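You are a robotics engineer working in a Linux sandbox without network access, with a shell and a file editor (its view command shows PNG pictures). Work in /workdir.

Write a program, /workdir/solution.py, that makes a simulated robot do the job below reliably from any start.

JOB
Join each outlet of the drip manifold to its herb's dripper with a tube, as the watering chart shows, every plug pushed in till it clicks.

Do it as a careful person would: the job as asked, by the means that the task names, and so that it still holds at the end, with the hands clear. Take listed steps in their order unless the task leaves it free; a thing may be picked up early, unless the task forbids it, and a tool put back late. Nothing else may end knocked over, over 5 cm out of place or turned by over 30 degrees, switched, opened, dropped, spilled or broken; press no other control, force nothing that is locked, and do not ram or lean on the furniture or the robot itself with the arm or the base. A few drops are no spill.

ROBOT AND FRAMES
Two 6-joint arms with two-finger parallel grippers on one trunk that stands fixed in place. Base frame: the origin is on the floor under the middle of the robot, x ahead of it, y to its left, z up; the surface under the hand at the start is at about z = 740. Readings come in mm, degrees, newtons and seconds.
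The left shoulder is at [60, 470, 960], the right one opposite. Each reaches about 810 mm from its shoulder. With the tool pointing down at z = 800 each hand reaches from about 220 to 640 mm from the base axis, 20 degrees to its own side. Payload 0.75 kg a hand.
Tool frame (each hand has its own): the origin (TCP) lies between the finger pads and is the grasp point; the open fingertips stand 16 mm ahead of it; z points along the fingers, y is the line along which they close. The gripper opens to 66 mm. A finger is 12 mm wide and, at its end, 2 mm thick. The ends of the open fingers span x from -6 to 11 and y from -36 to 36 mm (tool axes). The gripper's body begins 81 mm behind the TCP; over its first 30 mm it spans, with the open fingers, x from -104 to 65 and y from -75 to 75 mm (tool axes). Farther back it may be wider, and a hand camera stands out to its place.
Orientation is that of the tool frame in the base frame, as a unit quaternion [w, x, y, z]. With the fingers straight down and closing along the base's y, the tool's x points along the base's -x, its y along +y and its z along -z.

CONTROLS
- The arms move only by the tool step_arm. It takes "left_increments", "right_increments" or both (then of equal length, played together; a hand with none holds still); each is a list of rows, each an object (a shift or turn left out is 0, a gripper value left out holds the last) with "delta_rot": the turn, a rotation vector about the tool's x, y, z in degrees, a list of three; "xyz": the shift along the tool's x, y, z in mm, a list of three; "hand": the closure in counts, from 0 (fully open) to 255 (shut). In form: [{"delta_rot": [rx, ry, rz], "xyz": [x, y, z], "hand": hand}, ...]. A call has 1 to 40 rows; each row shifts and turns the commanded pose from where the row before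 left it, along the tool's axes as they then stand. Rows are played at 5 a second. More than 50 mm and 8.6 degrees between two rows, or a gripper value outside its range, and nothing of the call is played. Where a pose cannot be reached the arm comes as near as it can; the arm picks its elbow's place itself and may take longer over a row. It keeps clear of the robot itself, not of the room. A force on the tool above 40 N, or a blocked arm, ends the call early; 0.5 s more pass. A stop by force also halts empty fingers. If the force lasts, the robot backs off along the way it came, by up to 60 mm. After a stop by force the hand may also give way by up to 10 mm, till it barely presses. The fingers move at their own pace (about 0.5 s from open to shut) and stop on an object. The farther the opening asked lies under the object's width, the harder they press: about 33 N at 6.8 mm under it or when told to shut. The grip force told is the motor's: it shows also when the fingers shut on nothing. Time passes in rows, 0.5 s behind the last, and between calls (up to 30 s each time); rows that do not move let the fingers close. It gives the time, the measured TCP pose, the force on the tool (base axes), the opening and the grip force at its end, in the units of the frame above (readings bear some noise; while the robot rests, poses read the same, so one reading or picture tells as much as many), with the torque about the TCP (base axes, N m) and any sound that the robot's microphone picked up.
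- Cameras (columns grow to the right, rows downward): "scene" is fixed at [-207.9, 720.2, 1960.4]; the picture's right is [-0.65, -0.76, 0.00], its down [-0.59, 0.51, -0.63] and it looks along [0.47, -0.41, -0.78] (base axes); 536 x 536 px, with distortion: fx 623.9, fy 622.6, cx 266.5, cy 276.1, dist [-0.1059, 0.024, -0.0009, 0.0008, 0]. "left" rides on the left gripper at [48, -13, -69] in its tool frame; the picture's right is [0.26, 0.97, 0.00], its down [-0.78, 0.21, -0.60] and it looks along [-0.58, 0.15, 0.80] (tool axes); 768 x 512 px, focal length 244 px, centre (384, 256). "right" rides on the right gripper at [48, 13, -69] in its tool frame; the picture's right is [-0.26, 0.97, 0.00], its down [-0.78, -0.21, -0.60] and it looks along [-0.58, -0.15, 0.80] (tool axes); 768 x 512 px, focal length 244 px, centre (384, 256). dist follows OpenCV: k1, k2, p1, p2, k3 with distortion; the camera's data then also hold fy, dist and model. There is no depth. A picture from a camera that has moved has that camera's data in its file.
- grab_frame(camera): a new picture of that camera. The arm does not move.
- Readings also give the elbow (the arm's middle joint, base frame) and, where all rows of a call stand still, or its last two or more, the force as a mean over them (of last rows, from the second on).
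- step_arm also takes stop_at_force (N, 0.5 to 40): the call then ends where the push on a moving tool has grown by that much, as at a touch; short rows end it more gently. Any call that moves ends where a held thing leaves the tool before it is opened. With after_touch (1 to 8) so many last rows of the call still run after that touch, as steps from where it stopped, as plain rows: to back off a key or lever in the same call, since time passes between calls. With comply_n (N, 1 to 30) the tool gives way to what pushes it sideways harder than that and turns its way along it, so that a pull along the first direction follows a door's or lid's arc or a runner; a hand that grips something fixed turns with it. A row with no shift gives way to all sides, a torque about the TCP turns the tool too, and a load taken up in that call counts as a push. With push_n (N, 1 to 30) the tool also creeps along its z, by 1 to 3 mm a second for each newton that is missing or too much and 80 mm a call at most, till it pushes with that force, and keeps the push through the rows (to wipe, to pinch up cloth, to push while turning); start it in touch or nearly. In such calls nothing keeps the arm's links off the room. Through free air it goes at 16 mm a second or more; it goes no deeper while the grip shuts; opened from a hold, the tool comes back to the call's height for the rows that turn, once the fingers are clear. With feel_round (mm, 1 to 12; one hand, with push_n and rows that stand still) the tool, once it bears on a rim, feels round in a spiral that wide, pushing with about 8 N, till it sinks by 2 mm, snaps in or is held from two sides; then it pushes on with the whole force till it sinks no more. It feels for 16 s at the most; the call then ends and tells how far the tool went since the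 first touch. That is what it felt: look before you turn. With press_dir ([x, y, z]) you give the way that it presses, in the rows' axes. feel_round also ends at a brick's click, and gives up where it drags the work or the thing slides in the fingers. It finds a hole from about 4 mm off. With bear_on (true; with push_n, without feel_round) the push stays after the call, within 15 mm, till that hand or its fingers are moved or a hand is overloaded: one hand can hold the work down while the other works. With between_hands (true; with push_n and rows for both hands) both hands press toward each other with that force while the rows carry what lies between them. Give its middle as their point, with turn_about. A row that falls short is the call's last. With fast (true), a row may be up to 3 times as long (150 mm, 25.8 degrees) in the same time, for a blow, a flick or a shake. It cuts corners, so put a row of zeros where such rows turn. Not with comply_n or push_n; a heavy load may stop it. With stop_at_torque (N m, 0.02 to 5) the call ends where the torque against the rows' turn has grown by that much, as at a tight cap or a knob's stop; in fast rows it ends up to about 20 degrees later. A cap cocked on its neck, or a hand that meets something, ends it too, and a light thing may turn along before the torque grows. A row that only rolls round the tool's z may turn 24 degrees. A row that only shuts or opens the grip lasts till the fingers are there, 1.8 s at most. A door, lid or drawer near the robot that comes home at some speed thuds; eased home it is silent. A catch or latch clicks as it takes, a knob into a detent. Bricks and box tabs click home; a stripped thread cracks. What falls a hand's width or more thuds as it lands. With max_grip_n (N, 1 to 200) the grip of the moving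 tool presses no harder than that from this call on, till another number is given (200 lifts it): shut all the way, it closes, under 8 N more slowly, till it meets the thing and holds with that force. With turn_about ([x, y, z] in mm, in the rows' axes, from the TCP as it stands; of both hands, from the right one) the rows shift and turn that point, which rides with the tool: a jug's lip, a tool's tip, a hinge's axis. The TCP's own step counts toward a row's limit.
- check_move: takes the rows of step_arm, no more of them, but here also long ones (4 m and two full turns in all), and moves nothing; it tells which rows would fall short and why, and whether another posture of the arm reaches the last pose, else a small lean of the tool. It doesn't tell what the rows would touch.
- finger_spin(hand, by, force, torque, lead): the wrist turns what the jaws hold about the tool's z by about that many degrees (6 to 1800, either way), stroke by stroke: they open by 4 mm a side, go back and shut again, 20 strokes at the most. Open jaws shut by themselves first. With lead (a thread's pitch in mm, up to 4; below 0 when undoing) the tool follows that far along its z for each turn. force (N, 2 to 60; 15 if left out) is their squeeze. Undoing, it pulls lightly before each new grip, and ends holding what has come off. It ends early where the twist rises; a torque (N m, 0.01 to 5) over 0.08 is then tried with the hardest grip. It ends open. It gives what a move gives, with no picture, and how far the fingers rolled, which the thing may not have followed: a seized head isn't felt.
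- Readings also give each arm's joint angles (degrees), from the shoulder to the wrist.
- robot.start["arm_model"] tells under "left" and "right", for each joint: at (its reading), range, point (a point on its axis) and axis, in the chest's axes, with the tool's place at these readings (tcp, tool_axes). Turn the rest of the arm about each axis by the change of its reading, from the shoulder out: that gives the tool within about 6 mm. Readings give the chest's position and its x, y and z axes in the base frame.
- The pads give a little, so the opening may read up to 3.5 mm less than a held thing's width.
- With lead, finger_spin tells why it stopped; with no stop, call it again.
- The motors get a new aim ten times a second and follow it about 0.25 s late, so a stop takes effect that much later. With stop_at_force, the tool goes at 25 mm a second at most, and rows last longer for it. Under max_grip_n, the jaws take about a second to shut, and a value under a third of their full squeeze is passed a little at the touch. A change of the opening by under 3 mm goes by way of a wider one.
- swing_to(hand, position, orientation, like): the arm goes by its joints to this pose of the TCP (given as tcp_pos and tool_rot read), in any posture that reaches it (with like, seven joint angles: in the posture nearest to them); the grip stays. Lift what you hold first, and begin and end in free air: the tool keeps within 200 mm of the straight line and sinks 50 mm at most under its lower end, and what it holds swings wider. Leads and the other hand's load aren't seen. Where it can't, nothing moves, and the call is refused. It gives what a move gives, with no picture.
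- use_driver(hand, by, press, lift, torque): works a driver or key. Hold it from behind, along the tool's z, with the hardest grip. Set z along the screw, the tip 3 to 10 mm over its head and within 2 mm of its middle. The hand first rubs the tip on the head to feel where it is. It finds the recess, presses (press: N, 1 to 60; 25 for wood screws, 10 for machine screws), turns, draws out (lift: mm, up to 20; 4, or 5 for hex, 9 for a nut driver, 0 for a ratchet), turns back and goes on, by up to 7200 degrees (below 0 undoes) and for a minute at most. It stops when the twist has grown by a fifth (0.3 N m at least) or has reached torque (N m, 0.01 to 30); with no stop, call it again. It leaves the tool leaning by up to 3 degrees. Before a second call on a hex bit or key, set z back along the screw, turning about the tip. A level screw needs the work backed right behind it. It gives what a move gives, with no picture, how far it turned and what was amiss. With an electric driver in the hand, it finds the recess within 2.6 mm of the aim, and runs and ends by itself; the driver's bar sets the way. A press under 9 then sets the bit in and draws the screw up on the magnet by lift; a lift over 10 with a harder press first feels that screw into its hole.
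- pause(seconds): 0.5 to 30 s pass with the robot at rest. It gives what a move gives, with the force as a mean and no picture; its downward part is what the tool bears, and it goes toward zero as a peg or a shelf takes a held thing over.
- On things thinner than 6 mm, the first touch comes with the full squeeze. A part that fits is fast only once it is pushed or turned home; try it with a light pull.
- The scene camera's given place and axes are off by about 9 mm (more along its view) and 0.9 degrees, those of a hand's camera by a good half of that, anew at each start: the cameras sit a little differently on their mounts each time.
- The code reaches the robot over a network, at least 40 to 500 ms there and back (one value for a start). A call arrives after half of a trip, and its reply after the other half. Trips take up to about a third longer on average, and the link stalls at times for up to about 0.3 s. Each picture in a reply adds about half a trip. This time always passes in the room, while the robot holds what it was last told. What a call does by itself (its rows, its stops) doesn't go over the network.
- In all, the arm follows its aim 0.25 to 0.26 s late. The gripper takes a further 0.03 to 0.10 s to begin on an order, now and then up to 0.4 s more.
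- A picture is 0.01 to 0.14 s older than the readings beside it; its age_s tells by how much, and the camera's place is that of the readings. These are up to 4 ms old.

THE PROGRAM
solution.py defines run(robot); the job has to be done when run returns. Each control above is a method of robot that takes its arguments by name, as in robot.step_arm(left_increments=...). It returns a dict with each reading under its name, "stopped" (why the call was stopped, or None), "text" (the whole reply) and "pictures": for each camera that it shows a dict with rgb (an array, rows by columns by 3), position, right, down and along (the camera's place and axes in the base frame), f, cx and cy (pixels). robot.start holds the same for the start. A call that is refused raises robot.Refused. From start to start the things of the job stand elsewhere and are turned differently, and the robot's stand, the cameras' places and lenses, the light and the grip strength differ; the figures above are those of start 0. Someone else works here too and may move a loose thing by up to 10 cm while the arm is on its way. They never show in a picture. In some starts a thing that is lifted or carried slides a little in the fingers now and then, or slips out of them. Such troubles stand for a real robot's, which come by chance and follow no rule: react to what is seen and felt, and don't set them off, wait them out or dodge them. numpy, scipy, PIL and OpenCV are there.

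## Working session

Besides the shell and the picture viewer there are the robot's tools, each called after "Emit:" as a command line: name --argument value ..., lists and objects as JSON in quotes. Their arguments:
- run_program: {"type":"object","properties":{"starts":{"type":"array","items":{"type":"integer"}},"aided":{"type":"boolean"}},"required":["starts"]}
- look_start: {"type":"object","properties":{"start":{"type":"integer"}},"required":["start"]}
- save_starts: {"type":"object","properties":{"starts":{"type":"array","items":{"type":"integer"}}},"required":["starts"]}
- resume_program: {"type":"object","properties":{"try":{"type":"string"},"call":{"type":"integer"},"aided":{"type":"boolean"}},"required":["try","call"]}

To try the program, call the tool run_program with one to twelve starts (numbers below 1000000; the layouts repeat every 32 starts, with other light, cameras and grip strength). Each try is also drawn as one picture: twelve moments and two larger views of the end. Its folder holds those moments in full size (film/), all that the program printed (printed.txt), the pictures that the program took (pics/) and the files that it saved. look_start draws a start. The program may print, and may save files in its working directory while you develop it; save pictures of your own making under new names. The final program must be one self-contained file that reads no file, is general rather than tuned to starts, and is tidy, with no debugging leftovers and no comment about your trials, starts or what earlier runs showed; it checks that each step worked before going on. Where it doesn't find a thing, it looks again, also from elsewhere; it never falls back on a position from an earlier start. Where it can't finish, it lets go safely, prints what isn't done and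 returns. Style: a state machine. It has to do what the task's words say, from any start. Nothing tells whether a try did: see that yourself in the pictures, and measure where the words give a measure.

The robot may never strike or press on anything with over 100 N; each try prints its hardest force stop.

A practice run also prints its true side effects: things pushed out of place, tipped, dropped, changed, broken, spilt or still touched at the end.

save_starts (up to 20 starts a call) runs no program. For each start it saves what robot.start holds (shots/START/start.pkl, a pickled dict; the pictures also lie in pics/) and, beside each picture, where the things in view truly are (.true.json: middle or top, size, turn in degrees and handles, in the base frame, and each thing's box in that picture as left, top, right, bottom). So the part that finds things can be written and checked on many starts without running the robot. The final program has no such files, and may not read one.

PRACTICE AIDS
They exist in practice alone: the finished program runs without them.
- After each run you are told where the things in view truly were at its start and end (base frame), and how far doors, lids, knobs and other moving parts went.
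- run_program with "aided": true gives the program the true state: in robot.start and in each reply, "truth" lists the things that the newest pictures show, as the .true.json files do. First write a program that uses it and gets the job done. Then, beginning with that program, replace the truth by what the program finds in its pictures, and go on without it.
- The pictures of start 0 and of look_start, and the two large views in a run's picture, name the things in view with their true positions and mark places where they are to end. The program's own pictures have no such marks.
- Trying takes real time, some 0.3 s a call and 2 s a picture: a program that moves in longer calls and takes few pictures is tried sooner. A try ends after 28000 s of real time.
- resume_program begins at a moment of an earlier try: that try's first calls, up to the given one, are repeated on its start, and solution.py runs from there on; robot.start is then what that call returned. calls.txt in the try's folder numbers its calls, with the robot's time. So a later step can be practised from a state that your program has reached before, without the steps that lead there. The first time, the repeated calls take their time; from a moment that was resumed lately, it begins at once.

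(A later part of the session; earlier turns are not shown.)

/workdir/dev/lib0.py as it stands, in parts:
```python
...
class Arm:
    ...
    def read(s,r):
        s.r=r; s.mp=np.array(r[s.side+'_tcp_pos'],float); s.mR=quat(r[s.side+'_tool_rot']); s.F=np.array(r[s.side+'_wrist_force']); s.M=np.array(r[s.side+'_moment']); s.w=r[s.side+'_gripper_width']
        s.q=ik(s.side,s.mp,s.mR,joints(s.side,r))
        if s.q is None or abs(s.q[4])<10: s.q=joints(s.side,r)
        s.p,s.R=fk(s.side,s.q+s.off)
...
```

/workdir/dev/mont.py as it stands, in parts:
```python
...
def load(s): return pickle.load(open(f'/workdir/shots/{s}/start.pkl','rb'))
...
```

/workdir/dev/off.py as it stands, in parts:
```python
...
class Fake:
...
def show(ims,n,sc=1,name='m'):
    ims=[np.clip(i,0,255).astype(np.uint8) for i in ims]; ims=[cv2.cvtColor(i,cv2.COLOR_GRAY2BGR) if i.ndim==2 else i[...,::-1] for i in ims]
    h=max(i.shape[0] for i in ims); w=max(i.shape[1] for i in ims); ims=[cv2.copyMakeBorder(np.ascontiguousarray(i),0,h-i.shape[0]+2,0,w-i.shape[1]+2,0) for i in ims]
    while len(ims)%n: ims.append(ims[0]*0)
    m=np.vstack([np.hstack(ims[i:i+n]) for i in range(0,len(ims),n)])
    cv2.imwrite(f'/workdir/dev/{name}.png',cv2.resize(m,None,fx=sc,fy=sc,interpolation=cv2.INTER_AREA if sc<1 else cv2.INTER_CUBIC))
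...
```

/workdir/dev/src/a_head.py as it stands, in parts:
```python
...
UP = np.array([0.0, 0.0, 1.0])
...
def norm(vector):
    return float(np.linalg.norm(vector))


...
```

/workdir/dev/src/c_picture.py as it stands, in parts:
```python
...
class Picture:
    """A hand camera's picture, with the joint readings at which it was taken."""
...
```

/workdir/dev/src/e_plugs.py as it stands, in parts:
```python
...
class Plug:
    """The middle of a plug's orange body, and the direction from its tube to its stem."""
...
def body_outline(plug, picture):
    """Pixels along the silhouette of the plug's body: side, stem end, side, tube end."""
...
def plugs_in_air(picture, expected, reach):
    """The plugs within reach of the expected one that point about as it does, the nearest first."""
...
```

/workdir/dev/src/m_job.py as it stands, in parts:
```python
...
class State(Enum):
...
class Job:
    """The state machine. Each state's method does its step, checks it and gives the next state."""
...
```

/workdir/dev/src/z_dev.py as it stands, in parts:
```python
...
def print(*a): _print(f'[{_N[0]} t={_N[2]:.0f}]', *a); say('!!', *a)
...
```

View /workdir/dev/m1.png

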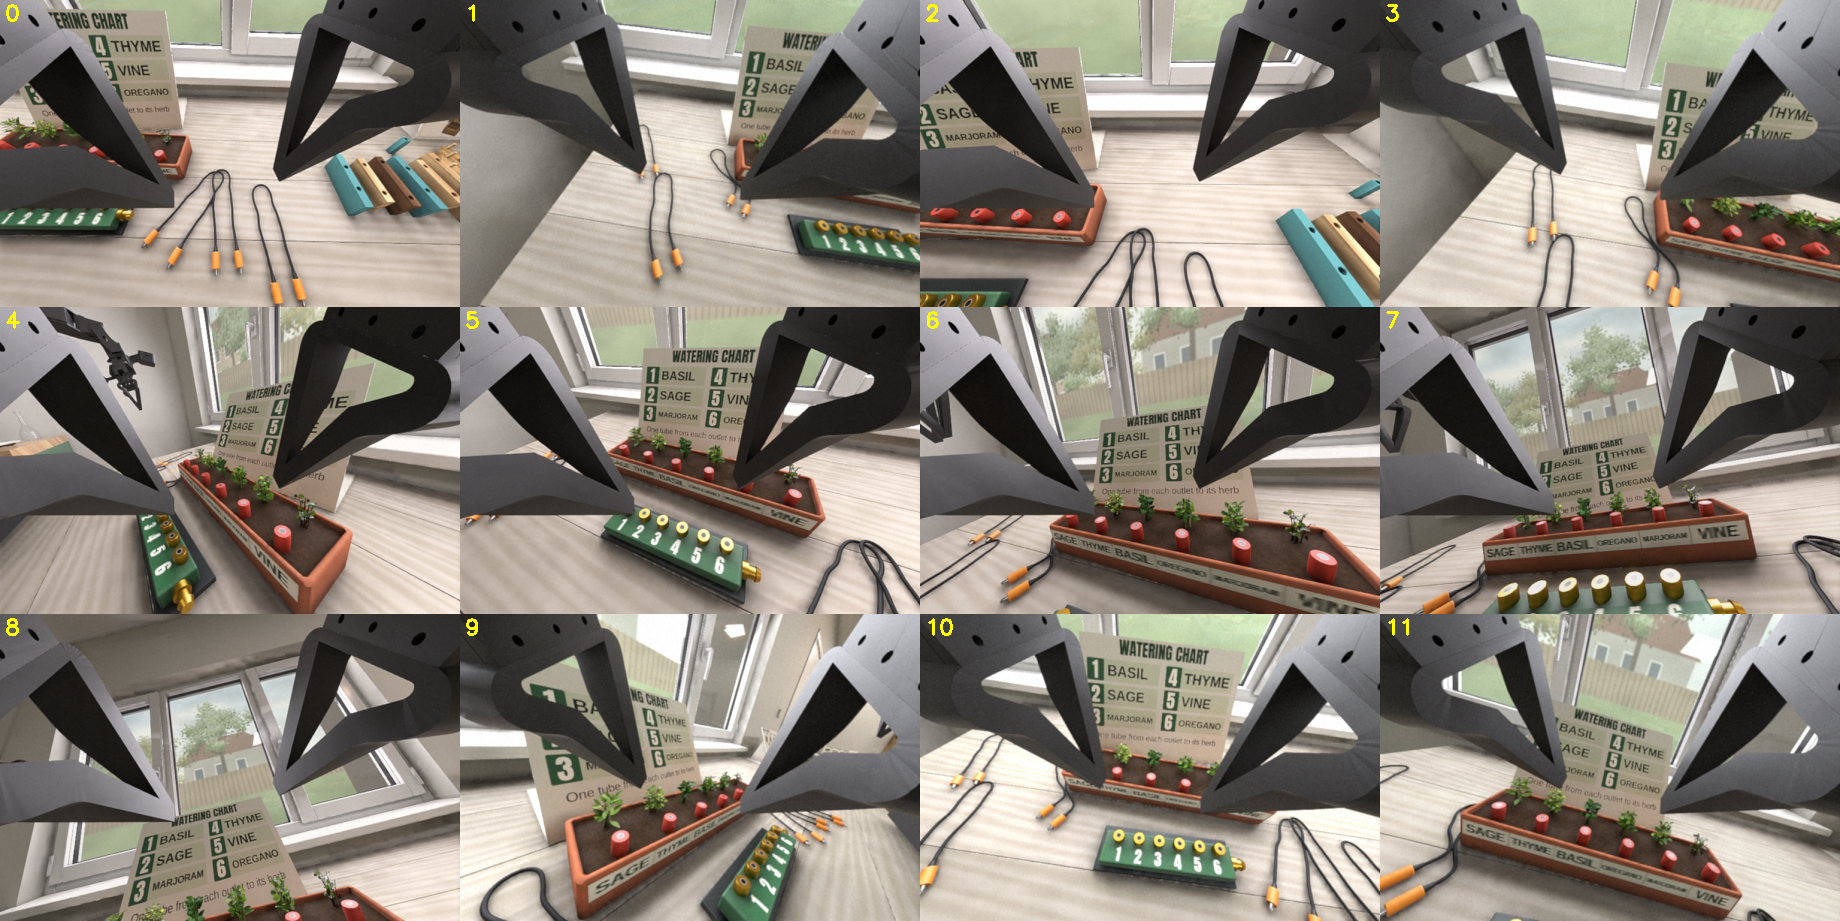

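View /workdir/dev/m.png

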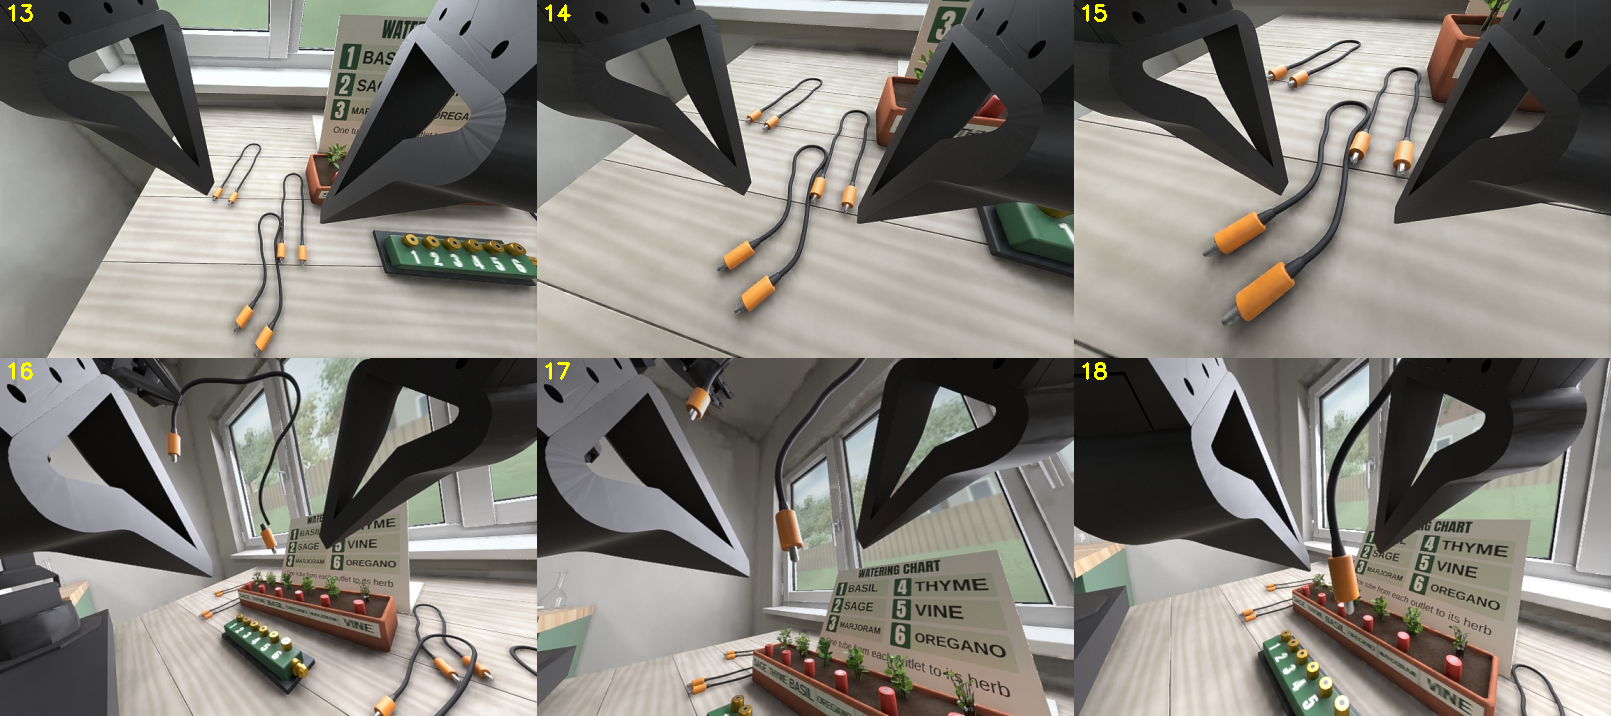

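```bash
cd /workdir; cat >> dev/off.py <<'E'
class Run:
    """pictures of a dev run, with the calibration of its end"""
    def __init__(s,name):
        s.dir=glob.glob(f'/workdir/runs/{name}')[0]; s.log,s.states=pickle.load(open(s.dir+'/log.pkl','rb'))
        s.files=[f for f in sorted(glob.glob(s.dir+'/pics/*.png'),key=lambda f:int(f.split('/')[-1].split('_')[0])) if '/000_' not in f]
        s.files=s.files[len(s.files)-len(s.log):]
        s.job=Job(Fake(pickle.load(open('/workdir/shots/0/start.pkl','rb')))); s.at(10**6)
    def at(s,call):
        d=s.states[max(k for k in s.states if k<=call)][1]; j=s.job
        for k,v in d['job'].items():
            if isinstance(v,tuple) and v and isinstance(v[0],str): v=Plug(**v[1]) if v[0]=='Plug' else State[v[1]]
            setattr(j,k,v)
        for a in (j.left,j.right): a.__dict__.update(d['arms'][a.side])
        for r,v in zip((j.outlets,j.drippers),d['rows']): r.middle,r.azimuth,r.taken=v
        if d['holder']: j.holder,j.inserter=(j.left,j.right) if d['holder']=='left' else (j.right,j.left)
        return j
    def pic(s,i):
        d=s.log[i]; a=getattr(s.job,d['side']); a.joints,a.opening=d['joints'],d['opening']
        p=Picture(a,dict(rgb=cv2.imread(s.files[i])[...,::-1],f=d['focal'],cx=d['centre'][0],cy=d['centre'][1]))
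        p.call=d['call']; p.truth=[t for t in d['truth'] or [] if t['name']=='tube plug']; return p
def draw(p,plug,sc=4,h=55):
    o=body_outline(plug,p); c=np.round(o.mean(0)).astype(int); c=np.clip(c,h,p.size-h)
    im=cv2.resize(p.rgb[c[1]-h:c[1]+h,c[0]-h:c[0]+h],None,fx=sc,fy=sc,interpolation=cv2.INTER_CUBIC)
    for q in (o-c+h+.5)*sc-.5: cv2.circle(im,tuple(np.round(q).astype(int).tolist()),1,(0,255,255),-1)
    return im[::-1,::-1]
E
cat > dev/e.py <<'E'
exec(open('/workdir/dev/off.py').read())
R=Run('020_start3'); ims=[]
for i in (16,17,18):
    p=R.pic(i); t=[t for t in p.truth if 900<t['centre'][2]<1050][0]; print(t['centre'],t['tilt'],t['yaw'])
    pl=plugs_in_air(p,Plug(np.array(t['centre'],float),-UP),70); print(pl,norm(pl[0].middle-p.position)); ims.append(draw(p,pl[0]))
show(ims,3)
E
python dev/e.py
```

```text
[372.0, -66.0, 984.0] 16 128.0
[Plug(middle=array([381.67, -41.3 , 983.56]), axis=array([ 0.36,  0.15, -0.92]), quality=1.0)] 248.02382838494495
[352.0, -66.0, 984.0] 12 126.0
[Plug(middle=array([360.53, -51.34, 993.1 ]), axis=array([ 0.07, -0.2 , -0.98]), quality=0.75)] 127.73531496784742
[349.0, -67.0, 983.0] 11 126.0
[Plug(middle=array([350.68, -63.44, 983.6 ]), axis=array([-0.04, -0.29, -0.96]), quality=0.7777777777777778)] 100.37115145708773
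```

View /workdir/dev/m.png

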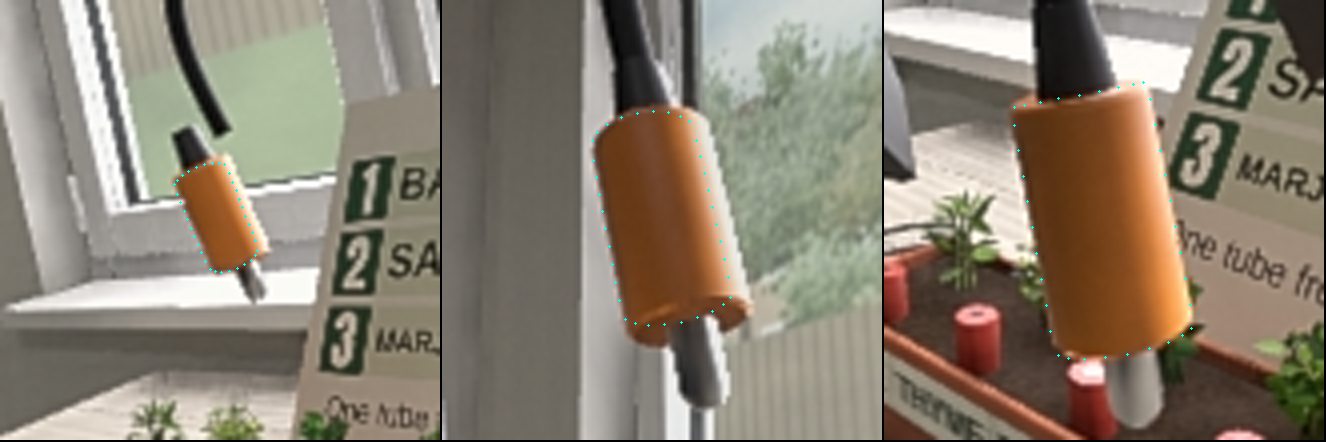

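```bash
cd /workdir/dev; cat mk.sh; cat src/a_head.py src/b_arm.py
```

```text
#!/bin/bash
# mk.sh [final | RUN CALL]
cd /workdir
if [ "$1" = final ]; then cat dev/src/[a-y]_*.py > solution.py
else cat dev/src/[a-z]_*.py > solution.py; [ -n "$1" ] && sed -i "s/^RESUME = None/RESUME = ('$1', $2)/" solution.py; fi
python -m py_compile solution.py && wc -l solution.py
"""Joins each outlet of the drip manifold to its herb's dripper, as the chart shows.

The hands share the work on a tube. The holder picks it up just behind one plug and lets the
other plug hang; the inserter takes that plug in the air and pushes it into the dripper, then
takes the first plug from the holder and pushes it into the outlet.

Lengths are in mm, angles in degrees, forces in newtons; places are in the base frame.
"""
from dataclasses import dataclass, field
from enum import Enum, auto
from itertools import combinations, product

import cv2
import numpy as np
from scipy.optimize import least_squares, linear_sum_assignment, minimize
from scipy.spatial.transform import Rotation

TABLE_Z = 740.0
UP = np.array([0.0, 0.0, 1.0])


class Setback(Exception):
    """A step did not have the result that it should have had."""


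# ---------------------------------------------------------------------------------- geometry

def unit(vector):
    vector = np.asarray(vector, float)
    return vector / np.linalg.norm(vector, axis=-1, keepdims=True)


def norm(vector):
    return float(np.linalg.norm(vector))


def turn(rotation_vector):
    return cv2.Rodrigues(np.radians(np.asarray(rotation_vector, float)))[0]


def turn_of(matrix):
    return np.degrees(Rotation.from_matrix(matrix).as_rotvec())


def about_y(angle):
    c, s = np.cos(np.radians(angle)), np.sin(np.radians(angle))
    return np.array([[c, 0, s], [0, 1, 0], [-s, 0, c]])


def about_z(angle):
    c, s = np.cos(np.radians(angle)), np.sin(np.radians(angle))
    return np.array([[c, -s, 0], [s, c, 0], [0, 0, 1]])


def heading(azimuth):
    return about_z(azimuth)[:, 0]


def azimuth_of(vector):
    return float(np.degrees(np.arctan2(vector[1], vector[0])))


def angle_between(a, b):
    return float(np.degrees(np.arccos(np.clip(unit(a) @ unit(b), -1, 1))))


def aligning(a, b):
    """The smallest rotation that takes direction a to direction b."""
    axis = np.cross(a, b)
    return turn(axis / max(norm(axis), 1e-9) * angle_between(a, b))


def pointing(azimuth, pitch):
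    """Tool axes: the fingers are raised by pitch from straight down, the camera below them."""
    return about_z(azimuth) @ about_y(-pitch) @ np.diag([-1.0, 1.0, -1.0])


# -------------------------------------------------------------------------------------- arms

UPPER_ARM, ELBOW_OFFSET, FOREARM, HAND = 305.9, 11.31, 300.0, 199.8
JOINT_LOW = np.array([-170, -100, 5, -170, -100, -170.0])
JOINT_HIGH = np.array([170, 67, 170, 170, 121, 170.0])
DEAD_BAND = np.array([0.3, 0.6, 0.5, 0.15, 0.15, 0.15])
FINGER_TIP, PAD_MIDDLE, FULL_OPENING = 16.0, 2.5, 66.0
LEAST_WRIST_BEND = 12.0


class Arm:
    """One arm with its hand and camera.

    joints is what the motors read, offsets what they are off by, and aim what they were last
    told; position and axes are the best knowledge of the true tool pose.
    """

    def __init__(self, robot, side):
        self.robot, self.side = robot, side
        self.sign = 1 if side == "left" else -1
        self.shoulder = np.array([60.0, 470.0 * self.sign, 960.0])
        self.offsets = np.zeros(6)
        self.tool_shift = np.zeros(3)
        self.colour_gains = np.ones(3, np.float32)
        self.shut = False
        position, axes = self.take_readings(robot.start)
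        self.aim = self.joints.copy()
        camera = robot.start["pictures"][side]
        self.told_mount = (axes.T @ (np.array(camera["position"]) - position),
                           axes.T @ camera_axes(camera))
        self.mount = self.told_mount

    def forward(self, joints):
        waist = about_z(joints[0])
        forearm = waist @ about_y(joints[1] + joints[2])
        axes = forearm @ about_z(joints[3]) @ about_y(joints[4]) @ about_z(joints[5])
        elbow = self.shoulder + UPPER_ARM * (waist @ about_y(joints[1] + ELBOW_OFFSET))[:, 2]
        return elbow + FOREARM * forearm[:, 2] + HAND * axes[:, 2], axes

    def true_pose(self, joints):
        position, axes = self.forward(joints + self.offsets)
        return position + axes @ self.tool_shift, axes

    def solve(self, position, axes):
        """The joint readings at which the tool truly has this pose, or None."""
        wrist = position - axes @ (self.tool_shift + [0, 0, HAND]) - self.shoulder
        span = norm(wrist)
        if not 150 < span < UPPER_ARM + FOREARM - 4:
            return None
        lean = np.degrees(np.arctan2(np.hypot(wrist[0], wrist[1]), wrist[2]))
        upper, fore = (np.degrees(np.arccos((a * a + span * span - b * b) / (2 * a * span)))
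                       for a, b in ((UPPER_ARM, FOREARM), (FOREARM, UPPER_ARM)))
        arm = [azimuth_of(wrist), lean - upper - ELBOW_OFFSET, upper + fore + ELBOW_OFFSET]
        rest = (about_z(arm[0]) @ about_y(lean + fore)).T @ axes
        roll, twist = azimuth_of(rest[:, 2]), azimuth_of([-rest[2, 0], rest[2, 1]])
        bend = np.degrees(np.arccos(np.clip(rest[2, 2], -1, 1)))
        choices = [np.array(arm + wrist_joints) - self.offsets for wrist_joints in
                   ([roll, bend, twist], [roll % 360 - 180, -bend, twist % 360 - 180])]
        choices = [q for q in choices if (q > JOINT_LOW).all() and (q < JOINT_HIGH).all()]
        return min(choices, key=lambda q: abs(q[3]) + 90 * (q[4] * self.joints[4] < 0), default=None)

    def reaches(self, position, axes):
        joints = self.solve(position, axes)
        return joints is not None and abs(joints[4]) > LEAST_WRIST_BEND

    def jacobian(self, joints):
        """Shift and turn of the tool for a degree of each joint."""
        position, axes = self.forward(joints)
        columns = []
        for step in 0.01 * np.eye(6):
            moved, turned = self.forward(joints + step)
            spin = turned @ axes.T
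            columns.append(np.r_[moved - position,
                                 np.degrees([spin[2, 1], spin[0, 2], spin[1, 0]])])
        return np.array(columns).T / 0.01

    def _matched(self, joints, position, axes):
        """The coarse joint readings, trimmed to agree with the finer pose reading."""
        model_position, model_axes = self.forward(joints)
        miss = np.r_[position - model_position, turn_of(axes @ model_axes.T)]
        weight = np.array([5, 5, 5, 12, 12, 12.0])
        system = np.vstack([self.jacobian(joints) * weight[:, None], 3 * np.eye(6)])
        return joints + np.linalg.lstsq(system, np.r_[miss * weight, np.zeros(6)], rcond=None)[0]

    def take_readings(self, reply):
        w, x, y, z = reply[self.side + "_tool_rot"]
        axes = Rotation.from_quat([x, y, z, w]).as_matrix()
        position = np.array(reply[self.side + "_tcp_pos"], float)
        joints = np.delete(np.array(reply[self.side + "_joint angles"], float), 2)
        joints *= [self.sign * -1, 1, 1, self.sign * -1, 1, self.sign * -1]
        self.joints = self._matched(joints, position, axes)
        self.opening = float(reply[self.side + "_gripper_width"])
        return position, axes

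    @property
    def position(self):
        return self.true_pose(self.joints)[0]

    @property
    def axes(self):
        return self.true_pose(self.joints)[1]

    def look(self):
        camera = self.robot.grab_frame(camera=self.side)["pictures"][self.side]
        axes = camera_axes(camera) @ self.told_mount[1].T
        position = np.array(camera["position"]) - axes @ self.told_mount[0]
        self.joints = self._matched(self.joints, position, axes)
        return Picture(self, camera)

    def rows_between(self, start, goal, count):
        poses = [self.forward(joints) for joints in np.linspace(start, goal, count + 1)]
        return [{"xyz": (axes.T @ (next_position - position)).tolist(),
                 "delta_rot": turn_of(axes.T @ next_axes).tolist()}
                for (position, axes), (next_position, next_axes) in zip(poses, poses[1:])]

    def rows_needed(self, start, goal, step):
        pieces = 8
        sizes = [max(norm(row["xyz"]) / step, norm(row["delta_rot"]) / 6.5)
                 for row in self.rows_between(start, goal, pieces)]
        return int(max(pieces * max(sizes), np.abs(goal - start).max() / 8)) + 1

    def review_aim(self, before):
        """Draws the aim toward where it must lie for friction to leave the joints as they are."""
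        moved = self.joints - before
        likely = np.where(np.abs(moved) > 0.3, self.joints + DEAD_BAND * np.sign(moved),
                          np.clip(self.aim, self.joints - DEAD_BAND, self.joints + DEAD_BAND))
        self.aim = self.aim + 0.6 * (likely - self.aim)

    def move(self, *poses, **options):
        return travel(*({self: pose} for pose in poses), **options)

    def settle(self, position, axes, tolerance, step=15):
        """Moves to a pose and makes up for what friction leaves over."""
        for _ in range(4):
            self.move((position, axes), step=step)
            miss = self.position - position
            if norm(miss * [1, 1, 0.6]) < tolerance:
                break

    def open_to(self, opening):
        self.shut = opening == 0
        play({self: [{"hand": round(255 * (1 - opening / FULL_OPENING))}]})

    @property
    def holds(self):
        return self.shut and self.opening > 1.2


def play(rows, **options):
    """Plays rows on one or both arms; a stop leaves the aims where the arms are."""
    robot = next(iter(rows)).robot
    for first in range(0, max(map(len, rows.values())), 40):
        reply = robot.step_arm(**{arm.side + "_increments": own[first:first + 40]
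                                  for arm, own in rows.items()}, **options)
        for arm in rows:
            arm.take_readings(reply)
            if reply["stopped"]:
                arm.aim = arm.joints.copy()
        if reply["stopped"]:
            break
    return reply


def travel(*legs, step=40, **options):
    """Moves through the legs, each of which gives a tool pose for the arms that move in it."""
    arms = {arm for leg in legs for arm in leg}
    aims = {arm: arm.aim for arm in arms}
    goals = {arm: arm.joints for arm in arms}
    rows, before = {arm: [] for arm in arms}, {}
    for leg in legs:
        starts = dict(aims)
        for arm, pose in leg.items():
            before[arm], goals[arm] = goals[arm], arm.solve(*pose)
            if goals[arm] is None:
                raise Setback(f"the {arm.side} arm cannot reach {np.round(pose[0])}")
            way = goals[arm] - before[arm]
            aims[arm] = np.where(np.abs(way) > 0.1, goals[arm] + DEAD_BAND * np.sign(way), aims[arm])
        count = max(arm.rows_needed(starts[arm], aims[arm], step) for arm in leg)
        for arm in arms:
            rows[arm] += arm.rows_between(starts[arm], aims[arm], count)
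    for arm in arms:
        arm.aim = aims[arm]
    reply = play(rows, **options)
    if reply["stopped"] and "stop_at_force" not in options:
        raise Setback(f"a move was stopped: {reply['stopped']}")
    if not reply["stopped"]:
        for arm in arms:
            arm.review_aim(before[arm])
    return reply
```

```bash
cd /workdir/dev; cat src/c_picture.py src/d_sockets.py
```

```text
# ---------------------------------------------------------------------------------- pictures

TABLE_SHADE = (1.0, 0.95, 0.895)


def camera_axes(camera):
    left, _, right = np.linalg.svd(np.array([camera["right"], camera["down"], camera["along"]]).T)
    return left @ right


def sample(image, pixels):
    """Bilinear samples of the image at an array of (column, row) pairs."""
    flat = np.asarray(pixels, np.float32).reshape(-1, 2)
    padded = np.zeros((-(-len(flat) // 512) * 512, 2), np.float32)
    padded[:len(flat)] = flat
    values = cv2.remap(image, padded.reshape(-1, 512, 2), None, cv2.INTER_LINEAR,
                       borderMode=cv2.BORDER_REPLICATE)
    return values.reshape(len(padded), -1)[:len(flat)].reshape(pixels.shape[:-1] + image.shape[2:])


def ramp(value, low, high):
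    return np.clip((value - low) / (high - low), 0, 1)


def finger_outline(half_opening, side):
    """Tool-frame corners of a finger's end, each followed by a point up its edge."""
    return np.array([[7.7, 0, FINGER_TIP], [13.0, 11.3, -10], [-2.6, 0, FINGER_TIP],
                     [-10.7, 1.9, -10]]) * [1, side, 1] + [0, side * half_opening, 0]


class Picture:
    """A hand camera's picture, with the joint readings at which it was taken."""

    def __init__(self, arm, camera):
        self.arm, self.joints, self.opening = arm, arm.joints.copy(), arm.opening
        self.rgb = np.asarray(camera["rgb"], np.float32) * arm.colour_gains
        self.focal, self.centre = float(camera["f"]), np.array([camera["cx"], camera["cy"]], float)
        self.size = np.array(self.rgb.shape[1::-1])
        self.place()

    def place(self):
        """Works out the camera's pose from the arm's present calibration."""
        self.tool_position, self.tool_axes = self.arm.true_pose(self.joints)
        self.position = self.tool_position + self.tool_axes @ self.arm.mount[0]
        self.axes = self.tool_axes @ self.arm.mount[1]

    def pixels(self, in_camera):
        return in_camera[..., :2] / np.maximum(in_camera[..., 2:], 1) * self.focal + self.centre

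    def project(self, points):
        return self.pixels((points - self.position) @ self.axes)

    def ray(self, pixels):
        flat = (np.asarray(pixels, float) - self.centre) / self.focal
        return unit(np.concatenate([flat, np.ones(flat.shape[:-1] + (1,))], -1) @ self.axes.T)

    def at_height(self, pixels, height):
        ray = self.ray(pixels)
        return self.position + ray * (height - self.position[2]) / np.minimum(ray[..., 2:], -1e-3)

    def finger_mask(self, sides=(1, -1)):
        """Where the hand's own fingers are in the picture."""
        mask = np.zeros(self.rgb.shape[:2], np.uint8)
        for side in sides:
            tip, outer, far_tip, inner = finger_outline(self.opening / 2, side)
            corners = np.array([tip, far_tip, tip + 2.3 * (outer - tip),
                                far_tip + 3.2 * (inner - far_tip),
                                tip + [12, side * 45, -60], tip + [0, side * 45, -85]])
            hull = cv2.convexHull(self.project(self.tool_position + corners @ self.tool_axes.T)
                                  .astype(np.float32))
            cv2.fillConvexPoly(mask, np.round(hull).astype(np.int32), 1)
        return mask

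    def shows(self, pixels, sides=(1, -1), margin=2):
        inside = ((pixels > margin) & (pixels < self.size - 1 - margin)).all(-1)
        fingers = cv2.dilate(self.finger_mask(sides), np.ones((2 * margin + 1,) * 2, np.uint8))
        return inside & (sample(fingers.astype(np.float32), pixels) < 0.5)

    def flatten(self, origin, across, down, columns, rows):
        """The picture of a plane, sampled from origin in steps across and down; and its mask."""
        grid = (origin + np.arange(columns)[None, :, None] * np.asarray(across, float)
                + np.arange(rows)[:, None, None] * np.asarray(down, float))
        pixels = self.project(grid)
        return sample(self.rgb, pixels), self.shows(pixels)


def calibrate_colours(arm, pictures):
    """Takes out the camera's colour cast, going by pictures that mostly show the table."""
    colours = np.vstack([picture.rgb[::4, ::4].reshape(-1, 3) for picture in pictures])
    lit = colours[((colours / arm.colour_gains).max(1) < 250)
                  & (colours.min(1) > 0.6 * np.percentile(colours.min(1), 75))]
    gains = (TABLE_SHADE / np.median(lit / lit[:, :1], 0)).astype(np.float32)
    arm.colour_gains = arm.colour_gains * gains
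    for picture in pictures:
        picture.rgb *= gains


def calibrate_mount(arm, pictures):
    """Finds the camera's place on the hand from the outline of the open finger ends."""
    brightest = np.max([picture.rgb.max(2) for picture in pictures], 0)
    project = pictures[0].pixels
    told_position, told_axes = arm.told_mount
    points, normals = [], []
    for side in (1, -1):
        corners = finger_outline(pictures[0].opening / 2, side)
        flat = project((corners - told_position) @ told_axes)
        for a, b, steps in ((0, 2, np.linspace(0.2, 0.8, 6)), (0, 1, np.linspace(0.15, 1, 10)),
                            (2, 3, np.linspace(0.1, 1, 10))):
            normal = unit(flat[b] - flat[a])[::-1] * [1, -1]
            normal *= np.sign((flat[a] - flat.mean(0)) @ normal)
            points.append(corners[a] + steps[:, None] * (corners[b] - corners[a]))
            normals.append(np.tile(normal, (len(steps), 1)))
    points, normals = np.vstack(points), np.vstack(normals)

    def outline(error):
        return project((points - told_position - error[:3]) @ (turn(error[3:]) @ told_axes))

    shifts = np.stack(np.meshgrid(*[np.arange(-16.5, 17, 1.5)] * 3), -1).reshape(-1, 3)
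    guesses = project((points - told_position - shifts[:, None]) @ told_axes)
    soft = cv2.GaussianBlur(np.minimum(brightest, 150), (0, 0), 2)
    contrast = (sample(soft, guesses + 4 * normals) - sample(soft, guesses - 4 * normals)).mean(1)
    error = np.r_[shifts[contrast.argmax()], np.zeros(3)]
    for window in (6, 3):
        steps = np.arange(-window, window + 0.01, 0.25)
        scan = outline(error)[:, None] + steps[:, None] * normals[:, None]
        rise = sample(brightest, scan + normals[:, None]) - sample(brightest, scan - normals[:, None])
        edges, clear = scan[np.arange(len(scan)), rise.argmax(1)], rise.max(1) > 25
        fit = least_squares(lambda e: np.r_[2 * clear * ((outline(e) - edges) * normals).sum(1),
                                            e / [5, 5, 5, 0.35, 0.35, 0.35]], error, loss="soft_l1")
        error = fit.x
    if (clear & (np.abs(fit.fun[:len(clear)]) < 2)).mean() < 0.75:
        raise Setback(f"the {arm.side} finger ends do not stand out in the pictures")
    arm.mount = (told_position + error[:3], turn(error[3:]) @ told_axes)


# ----------------------------------------------------------------------------------- sockets

SOCKET_RADIUS, HOLE_RADIUS = 9.0, 3.6
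WORK_MIDDLE, WORK_REACH = (490.0, 70.0), (170.0, 340.0)


@dataclass(eq=False)
class Row:
    """Six sockets in a line, from left to right.

    bulk lists the boxes that make up what bears them: how far each goes ahead of the line and
    behind it, half its length, and its top. taken holds the numbers of the plugged sockets.
    """
    name: str
    spacing: float
    height: float
    colour: object
    bulk: tuple
    middle: np.ndarray = None
    azimuth: float = -90.0
    taken: set = field(default_factory=set)

    def sockets(self):
        steps = (np.arange(6) - 2.5) * self.spacing
        return np.r_[self.middle, self.height] + steps[:, None] * heading(self.azimuth)


def shades(rgb):
    """How far green lies under red, and blue under green, as shares of red."""
    red = rgb[..., 0] + 12
    return (rgb[..., 0] - rgb[..., 1]) / red, (rgb[..., 1] - rgb[..., 2]) / red


def brass(rgb):
    redder, yellower = shades(rgb)
    return ramp(yellower, 0.15, 0.35) * ramp(redder, -0.04, 0.03) * ramp(redder, 0.4, 0.3)


def red(rgb):
    redder, yellower = shades(rgb)
    return ramp(redder, 0.2, 0.4) * ramp(yellower, 0.14, 0.07)


def outlet_row():
    return Row("outlet", 34.0, 789.0, brass, ((48, 28, 137, 775), (9, 9, 95, 820)))


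def dripper_row():
    return Row("dripper", 72.0, 819.0, red, ((22, 80, 227, 803), (9, 9, 190, 850), (-20, 75, 210, 880)))


def ring_score(image, shown, step):
    """For each place of a flattened picture, how well its edges follow circles around it."""
    image = cv2.GaussianBlur(image, (0, 0), 0.45 / step)
    across, down = (cv2.Sobel(image, cv2.CV_32F, *order, scale=1 / (8 * step))
                    for order in ((1, 0), (0, 1)))
    strength = (across ** 2 + down ** 2).sum(2) + 15 ** 2
    double_cos = (across ** 2 - down ** 2).sum(2) / strength * shown
    double_sin = 2 * (across * down).sum(2) / strength * shown
    reach = int((SOCKET_RADIUS + 2) / step)
    y, x = np.mgrid[-reach:reach + 1, -reach:reach + 1] * step
    bands = [np.exp(-0.5 * ((np.hypot(x, y) - radius) / 0.6) ** 2)
             for radius in (HOLE_RADIUS, SOCKET_RADIUS)]
    kernel = sum(band / band.sum() for band in bands) / len(bands)
    twice = 2 * np.arctan2(y, x)
    return (cv2.filter2D(double_cos.astype(np.float32), -1, kernel * np.cos(twice))
            + cv2.filter2D(double_sin.astype(np.float32), -1, kernel * np.sin(twice)))


def find_sockets(picture, row, around, reach, step=1.0):
    """Tops of such sockets within reach (along x and y) of a place, the clearest first."""
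    margin = SOCKET_RADIUS + 4
    columns, rows = (2 * int((r + margin) / step) + 1 for r in reach)
    origin = np.array([around[0] - columns // 2 * step, around[1] - rows // 2 * step, row.height])
    image, shown = picture.flatten(origin, [step, 0, 0], [0, step, 0], columns, rows)
    tinted = cv2.blur(row.colour(image) * shown.astype(np.float32), (int(26 / step) | 1,) * 2)
    score = ring_score(image, shown, step) * (tinted > 0.03)
    peaks = (score == cv2.dilate(score, np.ones((int(15 / step) | 1,) * 2))) & (score > 0.3)
    edge = int(margin / step)
    found = []
    for y, x in np.argwhere(peaks[edge:-edge, edge:-edge]) + edge:
        trim = [(line[0] - line[2]) / (2 * (line[0] - 2 * line[1] + line[2]) - 1e-9)
                for line in (score[y, x - 1:x + 2], score[y - 1:y + 2, x])]
        found.append((float(score[y, x]), origin + step * np.array([x + trim[0], y + trim[1], 0])))
    return sorted(found, key=lambda hit: -hit[0])


def whole_row(picture, row):
    """The clearest six tops that stand evenly spaced from left to right, or None."""
    hits = [hit for hit in find_sockets(picture, row, WORK_MIDDLE, WORK_REACH) if hit[0] > 0.4]
    places = np.array([place for _, place in hits])
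    best, best_score = None, 6 * 0.5
    for first in places:
        for last in places:
            span = last - first
            if abs(norm(span) / (5 * row.spacing) - 1) > 0.16 or span[1] > -0.6 * norm(span):
                continue
            gaps = np.linalg.norm(first + np.linspace(0, 1, 6)[:, None, None] * span - places, axis=2)
            score = sum(hits[i][0] for i in gaps.argmin(1))
            if gaps.min(1).max() < 0.28 * row.spacing and score > best_score:
                best, best_score = places[gaps.argmin(1)], score
    return best


def sightings(picture, row, tolerance, step=0.7):
    """The row's sockets that are seen near their places, as pairs of number and top."""
    seen = []
    tops = row.sockets()
    for number in np.flatnonzero(picture.shows(picture.project(tops), margin=8)):
        if unit(picture.position - tops[number])[2] > 0.42:
            hits = find_sockets(picture, row, tops[number], (tolerance, tolerance), step)
            if hits and hits[0][0] > 0.45:
                seen.append((number, hits[0][1]))
    return seen


def adjust(arms, rows, seen):
    """Fits the joints' offsets and the rows' poses to what was seen; gives the misses in px."""
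    seen = [(picture, row, [n for n, _ in pairs], picture.project(np.array([t for _, t in pairs])))
            for picture, row, pairs in seen if pairs]
    spread = np.tile([1.0, 0.3, 0.3, 2.5, 2.5, 2.5, 0.6, 0.6, 0.6], len(arms))

    def misses(values):
        for arm, own in zip(arms, values[:len(spread)].reshape(len(arms), -1)):
            arm.offsets, arm.tool_shift = own[:6].copy(), own[6:].copy()
        for row, own in zip(rows, values[len(spread):].reshape(-1, 3)):
            row.middle, row.azimuth = own[:2].copy(), own[2]
        for picture in {picture for picture, *_ in seen}:
            picture.place()
        return np.concatenate([(picture.project(row.sockets()[numbers]) - pixels).ravel()
                               for picture, row, numbers, pixels in seen])

    start = np.concatenate([np.r_[arm.offsets, arm.tool_shift] for arm in arms]
                           + [np.r_[row.middle, row.azimuth] for row in rows])
    fit = least_squares(lambda v: np.r_[misses(v), v[:len(spread)] / spread], start, loss="soft_l1")
    return np.linalg.norm(misses(fit.x).reshape(-1, 2), axis=1)


def calibrate_joints(arms, rows, pictures):
    """Finds the rows, and the offsets of the joints with which all pictures agree on them."""
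    seen = []
    for row in rows:
        for picture in pictures:
            six = whole_row(picture, row)
            if six is not None:
                row.middle, row.azimuth = six.mean(0)[:2], azimuth_of(six[-1] - six[0])
                seen.append((picture, row, list(enumerate(six))))
    if len({row.name for _, row, _ in seen}) < len(rows) or len({p.arm for p, *_ in seen}) < len(arms):
        raise Setback("the outlets and drippers are not all in sight")
    for tolerance in (14, 8, 4, None):
        misses = adjust(arms, rows, seen)
        for picture in pictures:
            picture.place()
        if tolerance:
            seen = [(picture, row, sightings(picture, row, tolerance))
                    for picture in pictures for row in rows]
    for arm in arms:
        if sum(len(pairs) for picture, _, pairs in seen if picture.arm is arm) < 14:
            raise Setback(f"the {arm.side} camera has seen too few sockets")
    if np.percentile(misses, 80) > 1.5:
        raise Setback("the pictures of the sockets disagree")
    return misses
```

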